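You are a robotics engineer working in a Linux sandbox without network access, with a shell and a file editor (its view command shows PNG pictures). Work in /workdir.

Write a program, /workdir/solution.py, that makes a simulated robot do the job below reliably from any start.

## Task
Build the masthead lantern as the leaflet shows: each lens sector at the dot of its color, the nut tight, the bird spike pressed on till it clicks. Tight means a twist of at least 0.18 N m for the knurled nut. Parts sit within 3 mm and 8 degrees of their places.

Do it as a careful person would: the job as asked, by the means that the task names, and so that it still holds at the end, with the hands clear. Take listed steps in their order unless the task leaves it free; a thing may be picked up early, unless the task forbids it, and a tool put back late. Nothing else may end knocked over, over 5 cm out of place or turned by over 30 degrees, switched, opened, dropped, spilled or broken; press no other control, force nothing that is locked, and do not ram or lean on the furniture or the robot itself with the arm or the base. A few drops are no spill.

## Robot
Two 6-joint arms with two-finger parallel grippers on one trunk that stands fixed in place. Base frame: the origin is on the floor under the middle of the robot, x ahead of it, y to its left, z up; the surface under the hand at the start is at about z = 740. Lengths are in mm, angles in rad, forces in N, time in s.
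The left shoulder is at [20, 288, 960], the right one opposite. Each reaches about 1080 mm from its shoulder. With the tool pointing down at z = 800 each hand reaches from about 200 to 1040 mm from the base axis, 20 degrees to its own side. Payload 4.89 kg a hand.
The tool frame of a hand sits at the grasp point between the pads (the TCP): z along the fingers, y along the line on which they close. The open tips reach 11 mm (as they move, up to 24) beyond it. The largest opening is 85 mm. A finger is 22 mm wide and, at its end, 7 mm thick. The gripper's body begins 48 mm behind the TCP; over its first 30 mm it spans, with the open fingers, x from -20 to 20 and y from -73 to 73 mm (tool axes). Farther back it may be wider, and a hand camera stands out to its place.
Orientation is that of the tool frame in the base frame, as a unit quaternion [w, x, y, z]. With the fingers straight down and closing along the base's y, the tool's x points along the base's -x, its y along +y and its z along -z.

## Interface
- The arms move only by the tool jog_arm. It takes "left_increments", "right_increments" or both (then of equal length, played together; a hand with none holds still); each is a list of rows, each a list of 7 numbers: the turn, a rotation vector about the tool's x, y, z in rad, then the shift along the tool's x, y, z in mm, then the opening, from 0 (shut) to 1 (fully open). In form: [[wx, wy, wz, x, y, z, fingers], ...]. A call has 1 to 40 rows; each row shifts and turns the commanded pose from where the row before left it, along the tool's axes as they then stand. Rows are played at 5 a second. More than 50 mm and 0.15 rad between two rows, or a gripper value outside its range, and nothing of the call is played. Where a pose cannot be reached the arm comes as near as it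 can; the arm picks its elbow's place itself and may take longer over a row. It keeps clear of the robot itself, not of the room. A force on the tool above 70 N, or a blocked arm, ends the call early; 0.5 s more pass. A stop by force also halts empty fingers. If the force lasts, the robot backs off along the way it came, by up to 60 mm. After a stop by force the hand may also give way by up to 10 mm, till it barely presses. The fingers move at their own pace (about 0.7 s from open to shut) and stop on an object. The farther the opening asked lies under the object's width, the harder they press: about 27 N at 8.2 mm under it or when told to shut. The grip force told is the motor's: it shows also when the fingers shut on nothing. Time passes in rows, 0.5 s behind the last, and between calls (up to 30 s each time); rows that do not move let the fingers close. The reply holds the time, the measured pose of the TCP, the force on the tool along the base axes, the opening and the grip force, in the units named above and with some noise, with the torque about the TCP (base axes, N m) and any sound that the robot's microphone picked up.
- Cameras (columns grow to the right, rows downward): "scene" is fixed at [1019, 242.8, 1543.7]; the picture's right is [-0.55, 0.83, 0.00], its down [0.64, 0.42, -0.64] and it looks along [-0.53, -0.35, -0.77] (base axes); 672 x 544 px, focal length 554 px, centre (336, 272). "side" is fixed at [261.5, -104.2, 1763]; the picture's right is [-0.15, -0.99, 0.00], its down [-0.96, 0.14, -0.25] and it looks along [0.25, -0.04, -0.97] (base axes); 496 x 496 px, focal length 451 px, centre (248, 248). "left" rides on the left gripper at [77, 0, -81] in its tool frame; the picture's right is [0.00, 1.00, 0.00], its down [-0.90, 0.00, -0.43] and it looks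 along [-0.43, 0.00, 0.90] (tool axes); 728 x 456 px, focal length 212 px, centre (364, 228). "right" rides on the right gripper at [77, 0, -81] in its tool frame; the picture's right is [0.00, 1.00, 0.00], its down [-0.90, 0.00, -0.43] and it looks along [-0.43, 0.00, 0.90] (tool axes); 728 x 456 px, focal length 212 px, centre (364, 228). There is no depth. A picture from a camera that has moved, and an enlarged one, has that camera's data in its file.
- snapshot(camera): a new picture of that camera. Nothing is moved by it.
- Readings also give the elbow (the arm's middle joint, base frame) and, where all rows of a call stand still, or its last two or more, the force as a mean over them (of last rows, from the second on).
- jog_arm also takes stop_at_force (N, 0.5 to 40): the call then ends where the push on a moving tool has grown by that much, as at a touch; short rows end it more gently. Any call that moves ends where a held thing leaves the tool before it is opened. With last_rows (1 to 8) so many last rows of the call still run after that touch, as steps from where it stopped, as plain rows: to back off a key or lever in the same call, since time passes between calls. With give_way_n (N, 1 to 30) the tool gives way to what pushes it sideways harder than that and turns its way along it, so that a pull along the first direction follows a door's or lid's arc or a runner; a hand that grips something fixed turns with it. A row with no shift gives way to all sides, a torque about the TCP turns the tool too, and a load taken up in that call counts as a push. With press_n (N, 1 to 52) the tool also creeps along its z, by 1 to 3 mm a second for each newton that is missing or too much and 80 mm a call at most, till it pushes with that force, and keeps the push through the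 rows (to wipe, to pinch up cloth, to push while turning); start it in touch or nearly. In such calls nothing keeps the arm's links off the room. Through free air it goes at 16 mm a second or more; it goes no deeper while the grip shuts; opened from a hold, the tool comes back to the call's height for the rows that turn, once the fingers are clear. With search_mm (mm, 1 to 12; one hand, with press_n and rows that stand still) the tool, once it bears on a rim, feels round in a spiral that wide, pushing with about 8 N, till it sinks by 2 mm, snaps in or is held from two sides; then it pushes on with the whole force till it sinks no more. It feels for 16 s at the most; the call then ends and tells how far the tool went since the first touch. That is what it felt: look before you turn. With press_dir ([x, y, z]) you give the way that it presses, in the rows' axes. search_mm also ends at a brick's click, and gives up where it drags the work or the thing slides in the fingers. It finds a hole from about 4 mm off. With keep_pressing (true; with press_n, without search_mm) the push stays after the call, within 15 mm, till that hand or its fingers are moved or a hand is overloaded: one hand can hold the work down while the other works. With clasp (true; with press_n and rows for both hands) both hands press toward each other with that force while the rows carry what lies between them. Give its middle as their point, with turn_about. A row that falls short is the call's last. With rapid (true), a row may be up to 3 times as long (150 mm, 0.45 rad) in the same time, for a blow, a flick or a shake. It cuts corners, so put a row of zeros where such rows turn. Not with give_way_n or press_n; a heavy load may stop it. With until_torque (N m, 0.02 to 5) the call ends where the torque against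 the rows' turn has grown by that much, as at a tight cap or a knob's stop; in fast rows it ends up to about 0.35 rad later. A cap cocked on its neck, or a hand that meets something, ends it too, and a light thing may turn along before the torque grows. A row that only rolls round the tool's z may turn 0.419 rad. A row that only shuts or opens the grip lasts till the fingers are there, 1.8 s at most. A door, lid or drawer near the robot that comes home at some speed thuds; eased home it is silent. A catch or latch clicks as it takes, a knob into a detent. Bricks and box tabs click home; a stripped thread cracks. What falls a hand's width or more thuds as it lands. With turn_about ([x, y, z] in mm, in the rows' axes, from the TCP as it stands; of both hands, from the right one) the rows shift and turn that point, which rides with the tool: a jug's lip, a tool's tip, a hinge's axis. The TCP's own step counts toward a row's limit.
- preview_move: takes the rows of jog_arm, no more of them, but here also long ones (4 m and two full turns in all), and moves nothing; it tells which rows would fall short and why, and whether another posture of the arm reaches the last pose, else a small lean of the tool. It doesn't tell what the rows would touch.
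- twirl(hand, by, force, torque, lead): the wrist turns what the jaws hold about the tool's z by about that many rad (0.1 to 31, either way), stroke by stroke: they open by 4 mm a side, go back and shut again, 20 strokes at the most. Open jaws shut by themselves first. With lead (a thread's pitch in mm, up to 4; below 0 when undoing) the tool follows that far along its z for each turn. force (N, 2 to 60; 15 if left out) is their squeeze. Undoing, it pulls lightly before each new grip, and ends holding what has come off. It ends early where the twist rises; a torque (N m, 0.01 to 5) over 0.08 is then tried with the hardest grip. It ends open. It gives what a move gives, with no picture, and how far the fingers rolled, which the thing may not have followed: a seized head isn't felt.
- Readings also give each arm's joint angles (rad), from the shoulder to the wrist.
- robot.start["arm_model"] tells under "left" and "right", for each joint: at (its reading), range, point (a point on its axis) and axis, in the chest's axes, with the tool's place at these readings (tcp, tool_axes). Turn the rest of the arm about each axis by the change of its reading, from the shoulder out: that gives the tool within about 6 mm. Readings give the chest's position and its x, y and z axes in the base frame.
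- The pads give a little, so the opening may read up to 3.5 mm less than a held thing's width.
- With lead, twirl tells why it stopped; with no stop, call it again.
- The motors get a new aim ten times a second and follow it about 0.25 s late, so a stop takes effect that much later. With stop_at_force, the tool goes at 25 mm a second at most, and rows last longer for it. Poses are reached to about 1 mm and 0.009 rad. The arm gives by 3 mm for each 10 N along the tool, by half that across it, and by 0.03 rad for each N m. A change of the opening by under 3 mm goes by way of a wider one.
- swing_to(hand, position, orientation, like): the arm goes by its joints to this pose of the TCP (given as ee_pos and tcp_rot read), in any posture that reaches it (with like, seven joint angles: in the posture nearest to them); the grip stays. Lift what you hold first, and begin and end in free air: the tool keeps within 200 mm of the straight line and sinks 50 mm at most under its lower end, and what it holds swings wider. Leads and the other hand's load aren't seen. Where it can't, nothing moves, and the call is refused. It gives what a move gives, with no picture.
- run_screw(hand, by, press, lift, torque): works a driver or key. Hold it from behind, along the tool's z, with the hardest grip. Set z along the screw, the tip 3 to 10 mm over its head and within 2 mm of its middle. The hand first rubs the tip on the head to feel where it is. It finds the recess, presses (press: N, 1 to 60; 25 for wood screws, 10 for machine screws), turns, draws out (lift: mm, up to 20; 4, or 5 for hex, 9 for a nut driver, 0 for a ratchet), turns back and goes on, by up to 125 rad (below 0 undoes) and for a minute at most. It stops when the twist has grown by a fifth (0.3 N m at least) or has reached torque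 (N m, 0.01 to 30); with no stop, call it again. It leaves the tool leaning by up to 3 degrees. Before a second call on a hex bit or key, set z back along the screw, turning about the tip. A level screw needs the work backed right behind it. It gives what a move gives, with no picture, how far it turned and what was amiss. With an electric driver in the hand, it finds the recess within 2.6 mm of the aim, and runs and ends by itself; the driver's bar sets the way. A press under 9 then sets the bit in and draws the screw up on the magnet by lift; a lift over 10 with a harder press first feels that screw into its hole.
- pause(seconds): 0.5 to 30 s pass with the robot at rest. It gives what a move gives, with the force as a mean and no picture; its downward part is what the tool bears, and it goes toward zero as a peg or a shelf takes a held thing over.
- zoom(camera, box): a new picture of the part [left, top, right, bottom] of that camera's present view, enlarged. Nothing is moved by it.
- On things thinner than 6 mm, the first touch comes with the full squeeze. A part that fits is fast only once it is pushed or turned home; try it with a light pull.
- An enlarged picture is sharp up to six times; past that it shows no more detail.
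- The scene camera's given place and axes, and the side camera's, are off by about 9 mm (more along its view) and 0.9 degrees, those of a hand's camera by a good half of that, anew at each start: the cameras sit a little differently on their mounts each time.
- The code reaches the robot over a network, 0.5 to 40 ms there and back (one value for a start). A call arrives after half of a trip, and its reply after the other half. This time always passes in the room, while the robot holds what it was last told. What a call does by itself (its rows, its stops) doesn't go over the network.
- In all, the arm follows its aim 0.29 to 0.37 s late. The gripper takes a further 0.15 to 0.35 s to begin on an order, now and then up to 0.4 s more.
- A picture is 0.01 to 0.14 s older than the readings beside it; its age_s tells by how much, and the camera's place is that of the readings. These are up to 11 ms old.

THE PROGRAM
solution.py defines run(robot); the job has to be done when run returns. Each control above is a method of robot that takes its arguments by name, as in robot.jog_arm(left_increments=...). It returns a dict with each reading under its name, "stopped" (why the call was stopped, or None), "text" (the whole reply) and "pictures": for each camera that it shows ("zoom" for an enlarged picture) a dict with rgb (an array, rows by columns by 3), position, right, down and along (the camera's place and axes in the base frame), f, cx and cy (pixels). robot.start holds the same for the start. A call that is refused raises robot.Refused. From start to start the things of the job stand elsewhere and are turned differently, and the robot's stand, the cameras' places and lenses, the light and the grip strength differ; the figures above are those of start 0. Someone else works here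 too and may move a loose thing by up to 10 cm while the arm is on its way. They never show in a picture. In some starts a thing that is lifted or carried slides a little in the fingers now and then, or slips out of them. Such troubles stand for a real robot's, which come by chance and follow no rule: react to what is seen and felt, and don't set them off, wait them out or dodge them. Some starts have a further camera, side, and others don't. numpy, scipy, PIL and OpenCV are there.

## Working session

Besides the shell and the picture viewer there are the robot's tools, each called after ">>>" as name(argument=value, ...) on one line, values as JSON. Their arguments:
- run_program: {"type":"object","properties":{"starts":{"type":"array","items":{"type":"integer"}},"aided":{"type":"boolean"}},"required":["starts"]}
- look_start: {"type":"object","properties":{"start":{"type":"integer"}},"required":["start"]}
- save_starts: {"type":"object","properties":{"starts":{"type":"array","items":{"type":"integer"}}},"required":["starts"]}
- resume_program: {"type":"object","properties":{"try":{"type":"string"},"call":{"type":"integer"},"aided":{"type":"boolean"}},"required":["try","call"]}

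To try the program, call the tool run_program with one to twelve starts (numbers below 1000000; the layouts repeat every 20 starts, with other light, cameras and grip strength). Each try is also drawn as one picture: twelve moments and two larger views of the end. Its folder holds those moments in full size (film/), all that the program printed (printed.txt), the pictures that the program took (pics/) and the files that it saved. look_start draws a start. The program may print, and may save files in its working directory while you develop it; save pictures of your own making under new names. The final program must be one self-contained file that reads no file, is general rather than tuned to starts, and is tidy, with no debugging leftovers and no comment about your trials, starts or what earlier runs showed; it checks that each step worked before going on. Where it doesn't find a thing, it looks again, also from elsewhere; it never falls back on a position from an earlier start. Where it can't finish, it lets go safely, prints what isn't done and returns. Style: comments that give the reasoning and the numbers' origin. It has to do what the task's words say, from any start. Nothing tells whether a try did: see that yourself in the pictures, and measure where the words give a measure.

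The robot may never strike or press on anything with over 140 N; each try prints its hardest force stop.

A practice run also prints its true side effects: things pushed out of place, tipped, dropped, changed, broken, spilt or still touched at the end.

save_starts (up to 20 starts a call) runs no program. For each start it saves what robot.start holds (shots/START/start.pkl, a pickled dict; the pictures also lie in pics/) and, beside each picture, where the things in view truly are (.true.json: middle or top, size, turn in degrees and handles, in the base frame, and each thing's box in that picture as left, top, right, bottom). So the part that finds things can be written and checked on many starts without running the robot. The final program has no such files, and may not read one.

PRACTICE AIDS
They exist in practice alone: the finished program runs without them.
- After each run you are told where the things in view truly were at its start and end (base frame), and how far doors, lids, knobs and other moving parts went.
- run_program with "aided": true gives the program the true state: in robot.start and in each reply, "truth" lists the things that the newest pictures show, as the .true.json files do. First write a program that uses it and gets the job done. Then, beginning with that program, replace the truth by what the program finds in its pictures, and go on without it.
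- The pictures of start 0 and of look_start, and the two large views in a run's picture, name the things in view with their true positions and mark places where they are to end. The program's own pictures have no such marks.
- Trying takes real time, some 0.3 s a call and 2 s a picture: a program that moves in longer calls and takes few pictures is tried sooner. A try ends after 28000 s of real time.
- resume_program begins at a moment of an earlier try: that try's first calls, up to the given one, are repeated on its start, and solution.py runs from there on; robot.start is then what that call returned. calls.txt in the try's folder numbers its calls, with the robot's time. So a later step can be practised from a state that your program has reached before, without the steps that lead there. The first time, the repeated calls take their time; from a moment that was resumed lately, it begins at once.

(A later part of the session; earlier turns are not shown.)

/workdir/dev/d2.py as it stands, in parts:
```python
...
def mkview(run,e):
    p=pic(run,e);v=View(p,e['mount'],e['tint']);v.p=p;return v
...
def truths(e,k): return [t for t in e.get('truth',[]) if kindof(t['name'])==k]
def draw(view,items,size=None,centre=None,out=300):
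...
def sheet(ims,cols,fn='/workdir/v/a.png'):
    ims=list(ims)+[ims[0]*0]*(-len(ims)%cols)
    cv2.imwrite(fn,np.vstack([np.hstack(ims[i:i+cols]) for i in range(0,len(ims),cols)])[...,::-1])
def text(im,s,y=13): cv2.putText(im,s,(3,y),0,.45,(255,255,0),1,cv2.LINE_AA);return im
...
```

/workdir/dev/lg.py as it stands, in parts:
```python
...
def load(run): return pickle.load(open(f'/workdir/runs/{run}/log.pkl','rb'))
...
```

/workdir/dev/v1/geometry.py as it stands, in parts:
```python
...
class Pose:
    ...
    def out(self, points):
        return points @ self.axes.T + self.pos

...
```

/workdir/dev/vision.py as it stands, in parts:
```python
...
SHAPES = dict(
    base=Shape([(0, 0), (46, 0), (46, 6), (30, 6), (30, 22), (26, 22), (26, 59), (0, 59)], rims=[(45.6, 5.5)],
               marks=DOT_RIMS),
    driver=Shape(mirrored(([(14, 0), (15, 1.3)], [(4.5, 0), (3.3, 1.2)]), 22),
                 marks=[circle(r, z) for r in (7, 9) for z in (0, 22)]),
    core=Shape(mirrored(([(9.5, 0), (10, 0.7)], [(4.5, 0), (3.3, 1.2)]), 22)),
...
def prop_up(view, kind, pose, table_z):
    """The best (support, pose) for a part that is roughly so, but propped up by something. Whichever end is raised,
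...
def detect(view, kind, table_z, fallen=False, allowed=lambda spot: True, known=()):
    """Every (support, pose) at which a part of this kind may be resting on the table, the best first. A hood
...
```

```bash
cd /workdir/dev; cat vision.py
```

```text
from motion import *

# ---------------------------------------------------------------------------------------------------------------------
# Fitting shapes to pictures
# ---------------------------------------------------------------------------------------------------------------------


def circle(radius, z, centre=(0.0, 0.0), half=np.pi):
    """An edge is a list of points 1.5 mm apart, each followed by the direction in which the edge runs there."""
    count = max(20, int(2 * half * radius / 1.5))
    angle = (np.arange(count) + 0.5) / count * 2 * half - half
    cos, sin = np.cos(angle), np.sin(angle)
    return np.c_[centre[0] + radius * cos, centre[1] + radius * sin, z + 0 * cos, -sin, cos, 0 * cos]


def line(a, b):
    length = norm(np.subtract(b, a))
    points = np.linspace(a, b, int(length / 1.5) + 4)[1:-1]
    return np.c_[points, np.tile(np.subtract(b, a) / length, (len(points), 1))]


class Shape:
    """A body of revolution, or a slice of one that spans `half` to either side of x, given by its section as
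    (radius, height) corners. Every corner makes a rim unless `rims` are named; `marks` are edges of its paint.
    It has a hull, for keeping clear of it, and points of its body, for telling its colour."""

    def __init__(self, section, half=np.pi, marks=(), rims=None):
        section = np.array(section, float)
        self.radius, self.height = section.max(0)
        self.half = half
        self.sides = list(zip(section, np.roll(section, -1, 0))) if rims is None else []
        self.solid = np.zeros((int(self.height * 5) + 3, int(self.radius * 5) + 3), np.uint8)   # 5 cells a mm
        cv2.fillPoly(self.solid, [np.round(section * 5 + [0, 1]).astype(np.int32)], 1)
        self.solid = cv2.erode(self.solid, np.ones((3, 3), np.uint8))
        self.rims = [(r, z) for r, z in (section if rims is None else rims) if r > 0]
        edges = [circle(r, z, half=half) for r, z in self.rims]
        self.middle = np.array([0.0, 0.0, self.height / 2])
        if half < np.pi:
            self.middle[0] = (self.radius + section[:, 0].min() * np.cos(half)) / 2
            edges += [line(heading(end) * a[0] + UP * a[1], heading(end) * b[0] + UP * b[1])
                      for a, b in self.sides for end in (-half, half)]
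        self.edges = np.vstack(edges + list(marks))
        self.hull = np.array([r * heading(angle) + z * UP
                              for r, z in section for angle in np.linspace(-half, half, 41)])
        rows, columns = np.nonzero(self.solid)
        some = np.linspace(0, len(rows) - 1, 60).astype(int)
        angle = (np.arange(60) * 0.618 % 1 * 2 - 1) * half      # the golden ratio spreads them evenly
        self.body = np.c_[columns[some] * np.cos(angle), columns[some] * np.sin(angle), rows[some] - 1] / 5

    def contains(self, points):
        x, y, z = np.moveaxis(points, -1, 0)
        row = np.clip(np.round(z * 5 + 1), 0, self.solid.shape[0] - 1).astype(int)
        column = np.clip(np.round(np.hypot(x, y) * 5), 0, self.solid.shape[1] - 1).astype(int)
        return (self.solid[row, column] > 0) & (np.abs(np.arctan2(y, x)) < self.half - 0.01 * (self.half < np.pi))

    def outline(self, eye):
        """The edges that can be seen from `eye` (in the shape's own frame), with the lines along which the view
        grazes its round sides."""
        edges = [self.edges]
        for a, b in self.sides:
            run, rise = b - a
            if rise > 2:
                cosine = (a[0] + run / rise * (eye[2] - a[1])) / (np.hypot(*eye[:2]) + 1e-9)
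                for angle in np.arccos(cosine) * np.array([-1, 1]) if abs(cosine) < 1 else ():
                    angle = wrap(angle + np.arctan2(eye[1], eye[0]))
                    if abs(angle) <= self.half:
                        edges.append(line(heading(angle) * a[0] + UP * a[1], heading(angle) * b[0] + UP * b[1]))
        edges = np.vstack(edges)
        return edges[~self.contains(sight_lines(edges, eye, np.geomspace(1, 70, 36))).any(1)]


def sight_lines(edges, eye, lengths):
    """Points on the way from each edge point to the eye: the edge is hidden if one of them lies in a body."""
    rays = eye - edges[:, :3]
    return edges[:, None, :3] + (rays / norm(rays, axis=1, keepdims=True))[:, None] * lengths[:, None]


class Stack:
    """Several (shape, pose) that move as one and hide each other."""
    middle = np.zeros(3)

    def __init__(self, pieces):
        self.pieces = pieces

    def outline(self, eye):
        parts = []
        for shape, pose in self.pieces:
            edges = shape.outline(pose.into(eye))
            edges = np.c_[pose.out(edges[:, :3]), edges[:, 3:] @ pose.axes.T]
            for other, place in self.pieces:
                if other is not shape or place is not pose:
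                    edges = edges[~other.contains(place.into(sight_lines(edges, eye, np.arange(1, 120, 2.5)))).any(1)]
            parts.append(edges)
        return np.vstack(parts)


def sample(image, pixels):
    """The image between its pixels, 0 outside of it. OpenCV takes fewer than 32768 rows at a time."""
    flat = pixels.reshape(-1, pixels.shape[-2], 2).astype(np.float32)
    values = np.concatenate([cv2.remap(image, flat[i:i + 30000], None, cv2.INTER_LINEAR)
                             for i in range(0, len(flat), 30000)])
    return values.reshape(pixels.shape[:-1] + image.shape[2:])


def doubled(vectors):
    """A direction and its opposite are the same edge, so they are compared at twice their angle."""
    x, y = np.moveaxis(vectors, -1, 0)
    return np.stack([x * x - y * y, 2 * x * y], -1) / (x * x + y * y + 1e-12)[..., None]


# A tint is blue against red, and green against both, of the logarithm of the colour, so that neither the light's
# strength nor a camera's cast changes the difference between two tints. The second term takes out the way in which
# the table gets bluer as it gets darker.
TINT = np.float32([[-1, 0, 1], [-0.5, 1, -0.5]]) + np.float32([[0.26], [-0.055]]) / 3


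def log_colour(rgb):
    return np.log(rgb.astype(np.float32) + 12)


class View:
    """A picture with its camera, its tints less the table's, and its edges. These are found in whichever colour
    changes most, with a threshold that follows the picture's grain, and placed to a fraction of a pixel."""

    def __init__(self, picture, mount, table_tint):
        self.nominal = camera_pose(picture)
        self.remount(mount)
        self.fingers = picture["fingers"]
        self.focal, self.centre = picture["f"], np.array([picture["cx"], picture["cy"]]) - 0.5
        self.colour = cv2.GaussianBlur(log_colour(picture["rgb"]), (0, 0), 1.0)
        self.tint = self.colour @ TINT.T - table_tint
        dx, dy = (cv2.Sobel(self.colour, cv2.CV_32F, *order, scale=1 / 8) for order in ((1, 0), (0, 1)))
        strongest = np.argmax(dx ** 2 + dy ** 2, axis=2)[..., None]
        dx, dy = (np.take_along_axis(d, strongest, 2)[..., 0] for d in (dx, dy))
        slope = np.hypot(dx, dy)
        floor = max(2.5 * np.median(slope), 0.006)
        rows, columns = np.nonzero(cv2.Canny((dx * 1e4).astype(np.int16), (dy * 1e4).astype(np.int16),
                                             floor * 1e4, floor * 2e4, L2gradient=True))
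        across = np.c_[dx[rows, columns], dy[rows, columns]] / slope[rows, columns, None]
        pixels = np.c_[columns, rows]
        before, at, after = sample(slope, pixels[:, None] + across[:, None] * [[-1], [0], [1]]).T
        shift = np.clip((after - before) / (2 * (2 * at - before - after) + 1e-9), -0.6, 0.6)
        self.points, self.along = pixels + across * shift[:, None], across[:, ::-1] * [1, -1]
        self.slants = doubled(self.along)
        self.field = np.zeros(slope.shape + (2,), np.float32)
        self.field[rows, columns] = self.slants
        self.cache = {}
        self.middle = np.array(slope.shape[::-1]) / 2

    def remount(self, mount):
        self.camera = self.nominal @ Pose(mount[:3], spin(mount[3:]))

    def project(self, points):
        seen = self.camera.into(points)
        return self.centre + self.focal * seen[..., :2] / np.maximum(seen[..., 2:], 1)

    def hit(self, pixels, z):
        """Where the rays through these pixels meet the level z."""
        rays = (pixels - self.centre) / self.focal @ self.camera.axes.T[:2] + self.camera.axes[:, 2]
        return self.camera.pos + rays * (z - self.camera.pos[2]) / np.minimum(rays[..., 2:], -0.01)

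    def shows(self, pixels, border=2):
        return ((pixels > border) & (pixels < np.array(self.field.shape[1::-1]) - 1 - border)).all(-1)

    def scale(self, point):
        """Pixels to the mm at this point."""
        return self.focal / self.camera.into(point)[2]

    def trace(self, shape, pose):
        """The shape's outline as points, pixels and directions in the picture; without what is seen end on."""
        edges = shape.outline(pose.into(self.camera.pos))
        points = pose.out(edges[:, :3])
        pixels = self.project(points)
        along = self.project(points + 0.1 * edges[:, 3:] @ pose.axes.T) - pixels
        length = norm(along, axis=1)
        keep = length > 0.025 * self.scale(pose.pos)
        return points[keep], pixels[keep], along[keep] / length[keep, None]

    def nearest(self, pixels, along, reach):
        """For each outline point, the nearest edge that runs the same way within some 20 degrees."""
        if reach not in self.cache:
            self.cache[reach] = cKDTree(np.c_[self.points, self.slants * reach * 1.4])
        distance, index = self.cache[reach].query(np.c_[pixels, doubled(along) * reach * 1.4],
                                                  distance_upper_bound=reach)
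        found = np.isfinite(distance)
        return found, self.points[index[found]]


def fit(view, shape, pose, freedom, reaches=(5, 3, 2, 1.5)):
    """Pull the outline onto the picture's edges, looking ever fewer pixels far, by robust least squares. The rows
    of `freedom` are the likely errors of the pose (shift, turn). Returns the pose and its support."""
    gone = np.zeros(len(freedom))
    for reach in reaches:
        points, pixels, along = view.trace(shape, pose)
        middle = pose.out(shape.middle)
        normal = along[:, ::-1] * [1, -1]
        moves = freedom[:, None, :3] + np.cross(freedom[:, None, 3:], points - middle)
        slopes = ((view.project(points + 0.01 * moves) - pixels) * normal).sum(-1).T * 100
        step = np.zeros(len(freedom))
        for _ in range(4):
            found, edge = view.nearest(pixels + normal * (slopes @ step)[:, None], along, reach)
            gap, slope = ((edge - pixels[found]) * normal[found]).sum(1), slopes[found]
            weight = 0.3 / (1 + ((gap - slope @ step) / (0.4 * reach)) ** 2)
            step = np.linalg.solve((slope.T * weight) @ slope + np.eye(len(step)), (slope.T * weight) @ gap - gone)
        gone += step
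        twist = step @ freedom
        pose = pose.turned(twist[3:], middle).shifted(twist[:3])
    return pose, support(view, shape, pose)


def support(view, shape, pose):
    """The share of the outline that lies on edges."""
    _, pixels, along = view.trace(shape, pose)
    return view.nearest(pixels, along, 1.5)[0].mean()


def sweep(view, shape, pose, shifts, blur):
    """How well the outline lies on edges after each of the shifts; `blur` in mm."""
    points, _, along = view.trace(shape, pose)
    some = np.linspace(0, len(points) - 1, 80).astype(int)
    sigma = max(1.0, blur * view.scale(pose.pos))
    if ("field", round(sigma)) not in view.cache:
        view.cache["field", round(sigma)] = cv2.GaussianBlur(view.field, (0, 0), round(sigma)) * round(sigma) * 2.5
    values = sample(view.cache["field", round(sigma)], view.project(points[some] + shifts[:, None]))
    return np.minimum((values * doubled(along[some])).sum(-1), 1).mean(1)


def best_of(view, shape, poses, reach, step):
    """The pose and level shift, out of all those given, whose outline lies best on edges."""
    shifts = grid(reach, step)
    scores = np.array([sweep(view, shape, pose, shifts, 0.7 * step) for pose in poses])
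    which, where = np.unravel_index(np.argmax(scores), scores.shape)
    return poses[which].shifted(shifts[where]), scores[which, where]


def freedom(x=0, y=0, z=0, tilt=0, yaw=0):
    return np.diag([x, y, z, tilt, tilt, yaw]).astype(float)


# ---------------------------------------------------------------------------------------------------------------------
# The lantern's parts, and finding them
# ---------------------------------------------------------------------------------------------------------------------


def mirrored(half, height):
    """A section whose upper half is the mirror image of the lower one, given from outside to inside."""
    outer, inner = half
    return (outer + [(r, height - z) for r, z in outer[::-1]]
            + [(r, height - z) for r, z in inner] + inner[::-1])


# The red and the green sector take 112.5 degrees each, as a ship's side lights do, and the white one the rest. The
# dots lie in the middle of these sectors, on the flange, 38 mm from the axis.
DOTS = dict(red=deg(56.25), green=deg(-56.25), white=np.pi)
DOT_RIMS = [circle(5, 6.4, 38 * heading(angle)) for angle in DOTS.values()]
LENS = [(25.2, 0), (26, 1.2)], [(23.6, 0), (22.5, 1.5)]
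SHAPES = dict(
    base=Shape([(0, 0), (46, 0), (46, 6), (30, 6), (30, 22), (26, 22), (26, 59), (0, 59)], rims=[(45.6, 5.5)],
               marks=DOT_RIMS),
    driver=Shape(mirrored(([(14, 0), (15, 1.3)], [(4.5, 0), (3.3, 1.2)]), 22),
                 marks=[circle(r, z) for r in (7, 9) for z in (0, 22)]),
    core=Shape(mirrored(([(9.5, 0), (10, 0.7)], [(4.5, 0), (3.3, 1.2)]), 22)),
    deck=Shape(mirrored(([(20.1, 0), (22, 1.9), (22, 5), (28.4, 5), (29, 5.7)], [(4.5, 0), (3.4, 1.3)]), 19)),
    anchor=Shape(mirrored(LENS, 33)),
    hood=Shape([(20.1, 0), (22, 1.9), (22, 5), (28.4, 5), (29, 5.7), (29, 12), (27, 14), (3.4, 14), (3.4, 1.3),
                (4.5, 0)]),
    nut=Shape(mirrored(([(12.3, 0), (13, 1)], [(3.5, 0)]), 11)),
    spike=Shape([(9, 0), (9, 14.3), (7.5, 15.8), (3.2, 15.8), (1.1, 52), (0, 52), (0, 0)]),
    red=Shape(mirrored(LENS, 44), deg(52.7)),       # the posts take 3.5 degrees from either end of a sector
    white=Shape(mirrored(LENS, 44), deg(64)))
SHAPES["green"] = SHAPES["red"]
SHAPES["spike"].middle = 8 * UP                     # of its cap, as the needle hardly shows
SHAPES["base"].body = circle(41, 6)[:, :3]          # on the flange, which stays in view as the lantern grows
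ONE_WAY_UP = "hood", "spike"
ROD = Shape([(0, 0), (3, 0), (3, 124), (0, 124)])
DOT = Shape([(0, 0), (1, 0), (1, 1), (0, 1)], rims=[(5, 0)])
# The three dots alone, and the body that may hide them.
DOT_SHAPE = Shape([(0, 0), (30, 0), (30, 22), (26, 22), (26, 59), (0, 59)], rims=[], marks=DOT_RIMS)
# The range of both tints for each kind, against the table; wide, as the outline does the fine sorting.
TINTS = dict(base=(-0.9, -0.12, -0.06, 0.15), hood=(-0.7, -0.12, -0.06, 0.12), driver=(0.3, 2, -0.2, 0.2),
             core=(-0.9, -0.08, -0.1, 0.25), spike=(-0.4, -0.08, -0.06, 0.06), white=(-0.3, -0.04, -0.08, 0.05),
             anchor=(-0.2, 0.03, -0.06, 0.05), deck=(-0.35, 0.45, -0.1, 0.05),
             nut=(-2.5, -0.6, 0.12, 0.6), red=(-3, -0.35, -1.5, -0.15), green=(-0.4, 1, 0.12, 2))


def tinted(tint, kind):
    low, high, least, most = TINTS[kind]
    return (tint[..., 0] > low) & (tint[..., 0] < high) & (tint[..., 1] > least) & (tint[..., 1] < most)


def bare(tint):
    """Whether this is the table's own colour."""
    return (np.abs(tint) < [0.1, 0.05]).all(-1)


def peaks(image, spacing, least):
    """Row and column of each local maximum, the highest first."""
    found = np.argwhere((image == cv2.dilate(image, np.ones((spacing, spacing)))) & (image > least))
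    return found[np.argsort(-image[tuple(found.T)])]


def patches(view, kind, table_z, known):
    """Pixels in the middle of patches of this kind's tint and size that stand out from the table around them (it
    is bluer in the shade) and belong neither to the fingers nor to the `known` things, given as clouds of points."""
    scale = view.scale(view.hit(view.middle, table_z))
    if "foreground" not in view.cache:
        small = cv2.resize(view.tint, None, fx=0.2 / scale, fy=0.2 / scale, interpolation=cv2.INTER_AREA)
        table = bare(small).astype(np.float32)
        share = cv2.GaussianBlur(table, (0, 0), 6)
        around = cv2.GaussianBlur(small * table[..., None], (0, 0), 6) / (share[..., None] + 0.02)
        around, share = (cv2.resize(a, view.tint.shape[1::-1]) for a in (around, share))
        differs = norm(cv2.GaussianBlur(view.tint, (0, 0), 0.6 * scale) - around, axis=2)
        view.cache["foreground"] = (differs > 0.045) & (share > 0.2)
    mask = (view.cache["foreground"] & tinted(view.tint, kind)).astype(np.float32)
    for cloud in view.fingers + known:
        cloud = cloud[view.camera.into(cloud)[:, 2] > 20]
        if len(cloud):
            corners = cv2.convexHull(view.project(cloud).astype(np.int32))
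            cv2.polylines(cv2.fillConvexPoly(mask, corners, 0), [corners], True, 0, int(5 * scale))
    small = cv2.resize(mask, None, fx=0.5 / scale, fy=0.5 / scale, interpolation=cv2.INTER_AREA)
    blur = 0.3 * SHAPES[kind].radius
    fill = cv2.GaussianBlur(small, (0, 0), blur) - cv2.GaussianBlur(small, (0, 0), 3 * blur)
    return (peaks(fill, 7, 0.08)[:, ::-1] + 0.5) * 2 * scale


def outlines(view, shape, poses, table_z):
    """Spots all over the view at which the outline, in one of these poses, lies best on edges."""
    centre = view.hit(view.middle, table_z)
    shifts = grid(min(view.middle[0] / view.scale(centre), 220), 4)
    side = round(np.sqrt(len(shifts)))
    scores = np.max([sweep(view, shape, pose.shifted(centre), shifts, 2.5) for pose in poses], axis=0)
    return centre + shifts[peaks(scores.reshape(side, side), 7, 0.1) @ [side, 1]]


def ring_centres(view, shape, pose, table_z):
    """Hough vote: every edge points at the two places where the axis would be if it were one of the shape's rims."""
    cell, cells = 1.5, 600
    corner = view.hit(view.middle, table_z)[:2] - cell * cells / 2
    votes = np.zeros(cells * cells)
    for radius, z in shape.rims:
        z = table_z + pose.out(UP * z)[2]
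        points = view.hit(view.points, z)[:, :2]
        along = view.hit(view.points + view.along, z)[:, :2] - points
        length = norm(along, axis=1)
        for side in (-radius, radius):
            index = np.round((points + along[:, ::-1] * [side, -side] / length[:, None] - corner) / cell).astype(int)
            inside = ((index >= 0) & (index < cells)).all(1)
            votes += np.bincount(index[inside] @ [cells, 1], length[inside], cells * cells)
    votes = cv2.GaussianBlur(votes.reshape(cells, cells), (0, 0), 1.2)
    found = peaks(votes, 9, 0)
    return np.c_[corner + cell * found, np.full(len(found), table_z)]


def surrounded(view, spot, radius):
    """Parts stand on bare table; the parts printed on the leaflet have paper around them."""
    pixels = view.project(spot + circle(radius + 12, 0)[:, :3])
    shown = view.shows(pixels)
    return (bare(sample(view.tint, pixels)) & shown).sum() > 0.4 * max(shown.sum(), len(shown) / 2)


def resting(kind, fallen):
    """The ways a part can lie on a table, its middle over the origin, each with the turns worth trying. A fallen
    sector lies on its two edges or rocks on its back, perhaps with one end up on the base's collar (by 35 degrees);
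    a round part lies on its side, the hood also upside down."""
    shape = SHAPES[kind]
    around = deg(np.arange(0, 360, 10))
    ways = [(0, 0, around if shape.half < np.pi else [0])]
    if fallen and shape.half < np.pi:
        ways += [(-np.pi / 2, 0, around[:18])] + [(np.pi / 2, roll, around[:18]) for roll in (0, -0.2, 0.2)]
        ways += [(pitch, 0, around) for pitch in deg([55, -55])]
    elif fallen:
        ways += [(np.pi, 0, [0])] * (kind == "hood") + [(np.pi / 2, 0, around)]
    for pitch, roll, turns in ways:
        axes = spin([0, pitch, 0]) @ spin(UP * roll)
        middle = axes @ shape.middle * bool(pitch)
        pose = Pose([-middle[0], -middle[1], -(shape.hull @ axes[2]).min()], axes)
        yield [pose.turned(UP * turn, 0 * UP) for turn in turns]


def coloured(view, kind, pose):
    """Whether most of the part is in the picture, and has the tint of its kind there."""
    pixels = view.project(pose.out(SHAPES[kind].body))
    pixels = pixels[view.shows(pixels)]
    return len(pixels) > 30 and tinted(np.median(sample(view.tint, pixels), axis=0), kind)


def settle_on_table(view, kind, pose):
    """The pose refined, and its support (0 if the colour is wrong). A sector on its back is free to rock too."""
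    shape = SHAPES[kind]
    turns = shape.half < np.pi or abs(pose.axes[2, 2]) < 0.9
    middle = pose.out(shape.middle)
    poses = [pose.turned(UP * turn, middle) for turn in deg(np.arange(-8, 9, 2) if turns else [0])]
    pose, _ = best_of(view, shape, poses, 2, 0.5)
    free = freedom(2, 2, yaw=0.1 * turns)
    if shape.half < np.pi and pose.axes[2, 0] < -0.5:
        free[3] = 0.1 * np.r_[pose.axes @ np.cross(UP, shape.middle), pose.axes[:, 2]]
    pose, share = fit(view, shape, pose, free)
    return pose, share * coloured(view, kind, pose)


def prop_up(view, kind, pose, table_z):
    """The best (support, pose) for a part that is roughly so, but propped up by something. Whichever end is raised,
    the other one is on the table."""
    shape, found = SHAPES[kind], []
    middle = pose.out(shape.middle)
    tips = [0 * UP] + [deg(size) * heading(pose.yaw + deg(a)) for size in (12, 26, 40) for a in range(0, 360, 45)]
    for tip, turn in product(tips, deg([0, -14, 14] if shape.half < np.pi else [0])):
        guess = pose.turned(tip, middle).turned(UP * turn, middle)
        ray = view.camera.pos - middle
        guess = guess.shifted(ray / ray[2] * (table_z + 1 - guess.out(shape.hull)[:, 2].min()))
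        found.append(best_of(view, shape, [guess], 10.5, 1.5)[::-1])
    fits = []
    for _, guess in sorted(found, key=lambda item: -item[0])[:5]:
        pose, share = fit(view, shape, guess, freedom(2, 2, 2, 0.1, 0.1), (8, 5, 3, 2, 1.5))
        fits.append((share * coloured(view, kind, pose), pose))
    return max(fits, key=lambda item: item[0])


def turn_to_dots(view, pose, reach):
    """Turn the base till its dots lie on red, green and white patches; also tells about how many do."""
    yaws = pose.yaw + np.arange(-reach, reach, deg(1))
    angles = yaws[:, None] + list(DOTS.values())
    points = pose.pos + 6.4 * UP + 38 * np.stack([np.cos(angles), np.sin(angles), 0 * angles], -1)
    pixels = view.project(points[:, :, None] + grid(3.5, 1.75))
    tint = sample(view.tint, pixels)
    flange = np.percentile(sample(view.colour, view.project(pose.out(SHAPES["base"].body))).mean(-1), 35)
    white = (sample(view.colour, pixels[:, 2]).mean(-1) > flange + 0.6) & (np.abs(tint[:, 2, :, 1]) < 0.12)
    seen = np.stack([tinted(tint[:, 0], "red"), tinted(tint[:, 1], "green"), white], 1) & view.shows(pixels)
    score = seen.mean(2) @ [1, 1, 0.8]
    best = np.flatnonzero(score > score.max() - 0.05)
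    return Pose(pose.pos, spin(UP * yaws[best[len(best) // 2]])), score.max()


def locate_dots(view, base):
    """Each dot that shows clearly: the view, the dot's place on the base and its pixel."""
    for angle in DOTS.values():
        place = 38 * heading(angle) + 6.3 * UP
        pose, share = fit(view, DOT, Pose(base.out(place)), freedom(2, 2), (5, 3, 2))
        if share > 0.7:
            yield view, place, view.project(pose.pos)


def adjust(seen):
    """From (view, base as it appears there): the camera's mounting error, the base's true pose, and the misfit in
    mm. A dot is seen to about 0.1 mm; the camera is off by some 4 mm and 0.01 rad."""
    def unpack(unknowns):
        for view, _ in seen:
            view.remount(unknowns[:6])
        return Pose(unknowns[6:9], spin(UP * unknowns[9]))

    def misfit(unknowns):
        base = unpack(unknowns)
        errors = [(view.project(base.out(place)) - pixel) / view.scale(base.out(place)) for view, place, pixel in dots]
        return [*np.ravel(errors) / 0.1, *unknowns[:3] / 4, *unknowns[3:6] / 0.01]

    unknowns = [0] * 6 + [*seen[0][1].pos, seen[0][1].yaw]
    for _ in range(2):
        dots = [dot for view, base in seen for dot in locate_dots(view, base)]
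        if len(dots) < 12:
            return None, None, np.inf
        best = least_squares(misfit, unknowns, x_scale=[1] * 3 + [0.01] * 3 + [1] * 3 + [0.01], loss="soft_l1")
        unknowns, base = best.x, unpack(best.x)
        seen = [(view, base) for view, _ in seen]
    return unknowns[:6], base, 0.1 * np.percentile(np.abs(best.fun[:-6]), 85)


def candidates(view, kind, poses, table_z, allowed, known=()):
    """Spots worth a closer look, each with the poses to try there and how far off it may be. A standing part is
    found by its round rims, a lying one by its colour, and the clear anchor lens, which has none, by its outline."""
    shape = SHAPES[kind]
    if abs(poses[0].axes[2, 2]) < 0.9:
        middle = poses[0].out(shape.middle)[2]
        spots = (outlines(view, shape, poses[:18], table_z) if kind == "anchor" else
                 view.hit(patches(view, kind, table_z, list(known)), table_z + middle) - UP * middle)
        for spot in spots:
            if allowed(spot) and surrounded(view, spot, shape.radius):
                yield spot, poses, 6 + 0.45 * shape.radius
        return
    bodies = np.array([pose.out(shape.body) for pose in poses])
    for spot in ring_centres(view, shape, poses[0], table_z)[:100]:
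        share = tinted(sample(view.tint, view.project(spot + bodies)), kind).mean(1)
        likely = [poses[i] for i in np.argsort(-share)[:8] if share[i] > 0.35]
        if likely and allowed(likely[0].out(shape.middle) + spot) and surrounded(view, spot, shape.radius):
            yield spot, likely, 3


def detect(view, kind, table_z, fallen=False, allowed=lambda spot: True, known=()):
    """Every (support, pose) at which a part of this kind may be resting on the table, the best first. A hood
    upside down or a sector that leans is less likely, and has to fit clearly better."""
    shape, found = SHAPES[kind], []
    for way in resting(kind, fallen):
        for spot, poses, reach in islice(candidates(view, kind, way, table_z, allowed, known), 5):
            pose, score = best_of(view, shape, [pose.shifted(spot) for pose in poses], reach, 1.5)
            if score > 0.15:
                pose, share = settle_on_table(view, kind, pose)
                if share > 0.3:
                    found.append((share - 0.1 * (pose.axes[2, 2] < -0.9 or 0.3 < pose.axes[2, 2] < 0.9), pose))
    return sorted(found, key=lambda item: -item[0])


def detect_base(view, table_z, allowed=lambda spot: True):
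    """The best (support, pose) of the base, or None. The camera may sit a centimetre off along its view, so
    several distances are tried."""
    shape, found = SHAPES["base"], []
    for z in table_z + np.array([0, -6, 6, -12, 12]):
        for spot, _, _ in islice(candidates(view, "base", [Pose(0 * UP)], z, allowed), 2):
            pose, _ = fit(view, shape, Pose(spot), freedom(2, 2, 2))
            pose, dots = turn_to_dots(view, pose, np.pi)
            if dots > 0.7:
                pose, share = fit(view, shape, pose, freedom(2, 2, 2, yaw=0.05), (8, 5, 3, 2, 1.5))
                found.append((share * min(1, turn_to_dots(view, pose, deg(4))[1] / 1.5), pose))
    best = max(found, key=lambda hit: hit[0], default=(0, None))
    return best if best[0] > 0.3 else None
```

View /workdir/runs/041_start19/i045.jpg

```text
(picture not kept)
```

```bash
cd /workdir/dev; cat > t19.py <<'EOF'
from d2 import *
run='041_start19'
L=load(run)
e=[e for e in L if 'pic' in e and e['pic']['file']=='i045.jpg'][0]
v=mkview(run,e)
print(truths(e,'red'))
found=detect(v,'red',740,True)
for s,p in found: print(round(s,2),p.pos,p.axes[2],p.out(SHAPES['red'].middle))
ims=[text(draw(v,[(SHAPES['red'],p)],45,p.out(SHAPES['red'].middle),450),f'{s:.2f}') for s,p in found[:2]]
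for s,p in found[:2]:
    s2,p2=prop_up(v,'red',p,740);print('prop',s2,p2.pos,p2.axes[2])
    ims.append(text(draw(v,[(SHAPES['red'],p2)],45,p.out(SHAPES['red'].middle),450),f'prop {s2:.2f}'))
sheet(ims,2)
EOF
python t19.py; python lg.py 041_start19 235 300 '' red | cut -c1-250
```

```text
[{'name': 'red lens sector', 'centre': [455.0, 114.0, 746.0], 'size': [12.0, 41.0, 44.0], 'yaw': -7.0, 'tilt': 90, 'foot_top_z': [737.0, 755.0]}]
0.44 [446.09  92.92 765.99] [-1.    0.02  0.  ] [449.08 114.72 746.18]
0.38 [473.93 112.57 726.37] [1. 0. 0.] [452.17 115.83 746.18]
0.37 [442.79  93.63 766.  ] [-0.98 -0.19  0.  ] [450.87 114.44 746.54]
0.36 [457.87  91.85 766.  ] [-0.98  0.19 -0.  ] [455.38 114.03 746.54]
0.23 [454.89 134.98 760.64] [-0.82 -0.01  0.57] [447.54 106.53 757.03]
prop 0.6394557823129252 [449.58  91.38 765.82] [-0.99 -0.12  0.05]
prop 0.4818181818181818 [477.35 107.88 746.14] [ 0.91 -0.05 -0.41]
236.3 red:take/settle r [454.4,101.4,810.9] F[-0.4,-0.8,0.2] w57.9 [454.0,101.0,762.0] y106.0 t0
237.9 red:take/settle r [455.4,102.0,810.7] F[0.6,-0.5,-0.5] w57.9 [454.0,101.0,762.0] y106.0 t0
239.7 red:take/settle r [455.0,100.5,809.5] F[-0.4,0.2,0.4] w57.9 [454.0,101.0,762.0] y106.0 t0
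241.4 red:take/settle r [454.4,101.9,810.5] F[0.7,-0.1,-1.0] w57.9 [454.0,101.0,762.0] y106.0 t0
242.9 red:take/touch r [454.4,101.5,802.0] F[0.0,0.2,0.7] w57.9 [454.0,101.0,762.0] y106.0 t0
244.2 red:fetch/take r [454.7,101.8,800.9] F[0.0,0.1,-0.6] w57.9 [454.0,101.0,762.0] y106.0 t0
246.1 red:take/grip r [454.7,101.8,801.0] F[-0.2,-0.6,0.5] w41.2 [455.0,101.0,762.0] y106.0 t0
246.1 red:fetch #take True
248.7 red:hover_o/travel r [552.3,71.9,900.5] F[0.0,-0.5,0.4] w37.8 row 8 : the held thing left the tool [455.0,114.0,746.0] y-7.0 t90
248.7 red: The red sector slipped from the fingers.
250.8 red:let_go/grip r [551.2,72.5,900.0] F[-0.2,0.7,0.2] w57.5 [455.0,114.0,746.0] y-7.0 t90
252.5 red:let_go/back_of r [551.6,71.9,924.8] F[-0.2,0.0,-0.6] w57.5 [455.0,114.0,746.0] y-7.0 t90
256.5 red:go_and_/travel r [572.0,72.0,1029.1] F[0.3,0.4,0.6] w57.5 [455.0,114.0,746.0] y-7.0 t90
256.5 red:wide_vi/look_fr i044.jpg [455.0,114.0,746.0] y-7.0 t90
256.5 red:search/sightin #detect red 0.73 [449. 93. 766.2] y-6.8 zz0.00; 0.70 [450.9 92.8 766.2] y171.9 zz0.00
260.9 red:go_and_/travel r [453.2,115.0,834.3] F[-0.7,0.0,0.6] w57.5 [455.0,114.0,746.0] y-7.0 t90
260.9 red:look_cl/recogni i045.jpg [455.0,114.0,746.0] y-7.0 t90
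260.9 red:recogni/sightin #detect red 0.47 [445.8 93. 766.2] y-7.3 zz-0.00; 0.42 [446.3 92.8 766.3] y172.4 zz-0.00
266.4 red:go_and_/travel r [462.3,69.4,1031.4] F[-0.3,0.4,0.8] w57.5 [455.0,114.0,746.0] y-7.0 t90
266.4 red:wide_vi/look_fr i046.jpg [455.0,114.0,746.0] y-7.0 t90
266.4 red:search/sightin #detect red 0.74 [450.6 92.8 766.2] y-6.7 zz0.00; 0.72 [448.1 93.1 766.2] y-7.0 zz-0.00
270.2 red:go_and_/travel r [572.1,203.7,1028.0] F[0.3,-0.9,0.1] w57.5 [455.0,114.0,746.0] y-7.0 t90
270.2 red:wide_vi/look_fr i047.jpg [455.0,114.0,746.0] y-7.0 t90
270.2 red:search/sightin #detect red 0.74 [448.4 92.8 766.2] y-6.8 zz0.00; 0.64 [449.9 92.5 766.3] y171.7 zz0.00
274.3 red:go_and_/travel r [681.6,70.7,1029.9] F[0.1,-0.3,0.2] w57.5 [455.0,114.0,746.0] y-7.0 t90
274.3 red:wide_vi/look_fr i048.jpg [455.0,114.0,746.0] y-7.0 t90
277.4 red:go_and_/travel r [573.5,-57.5,1031.8] F[0.0,0.4,0.3] w57.5 [455.0,114.0,746.0] y-7.0 t90
277.4 red:wide_vi/look_fr i049.jpg [455.0,114.0,746.0] y-7.0 t90
277.4 red:search/sightin #detect red 0.77 [450.3 92.5 766.2] y-7.3 zz-0.00; 0.74 [449.1 92.4 766.2] y-7.2 zz0.00
282.2 red:go_and_/travel r [381.1,-219.9,1110.4] F[-0.4,0.4,-0.2] w57.5 [455.0,114.0,746.0] y-7.0 t90
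282.2 red:survey/look_fr i050.jpg [455.0,114.0,746.0] y-7.0 t90
285.7 red:go_and_/travel r [602.0,-222.3,1110.7] F[0.6,0.9,-0.4] w57.5 [455.0,114.0,746.0] y-7.0 t90
285.7 red:survey/look_fr i051.jpg [455.0,114.0,746.0] y-7.0 t90
289.1 red:go_and_/travel r [817.8,-219.2,1111.9] F[-0.5,-0.2,0.6] w57.5 [455.0,114.0,746.0] y-7.0 t90
289.1 red:survey/look_fr i052.jpg [455.0,114.0,746.0] y-7.0 t90
293.0 red:go_and_/travel r [822.4,-499.8,1109.4] F[-0.9,0.4,0.2] w57.5 [455.0,114.0,746.0] y-7.0 t90
293.0 red:survey/look_fr i053.jpg [455.0,114.0,746.0] y-7.0 t90
296.8 red:go_and_/travel r [599.8,-500.4,1111.6] F[0.2,0.3,-0.1] w57.5 [455.0,114.0,746.0] y-7.0 t90
296.8 red:survey/look_fr i054.jpg [455.0,114.0,746.0] y-7.0 t90
```

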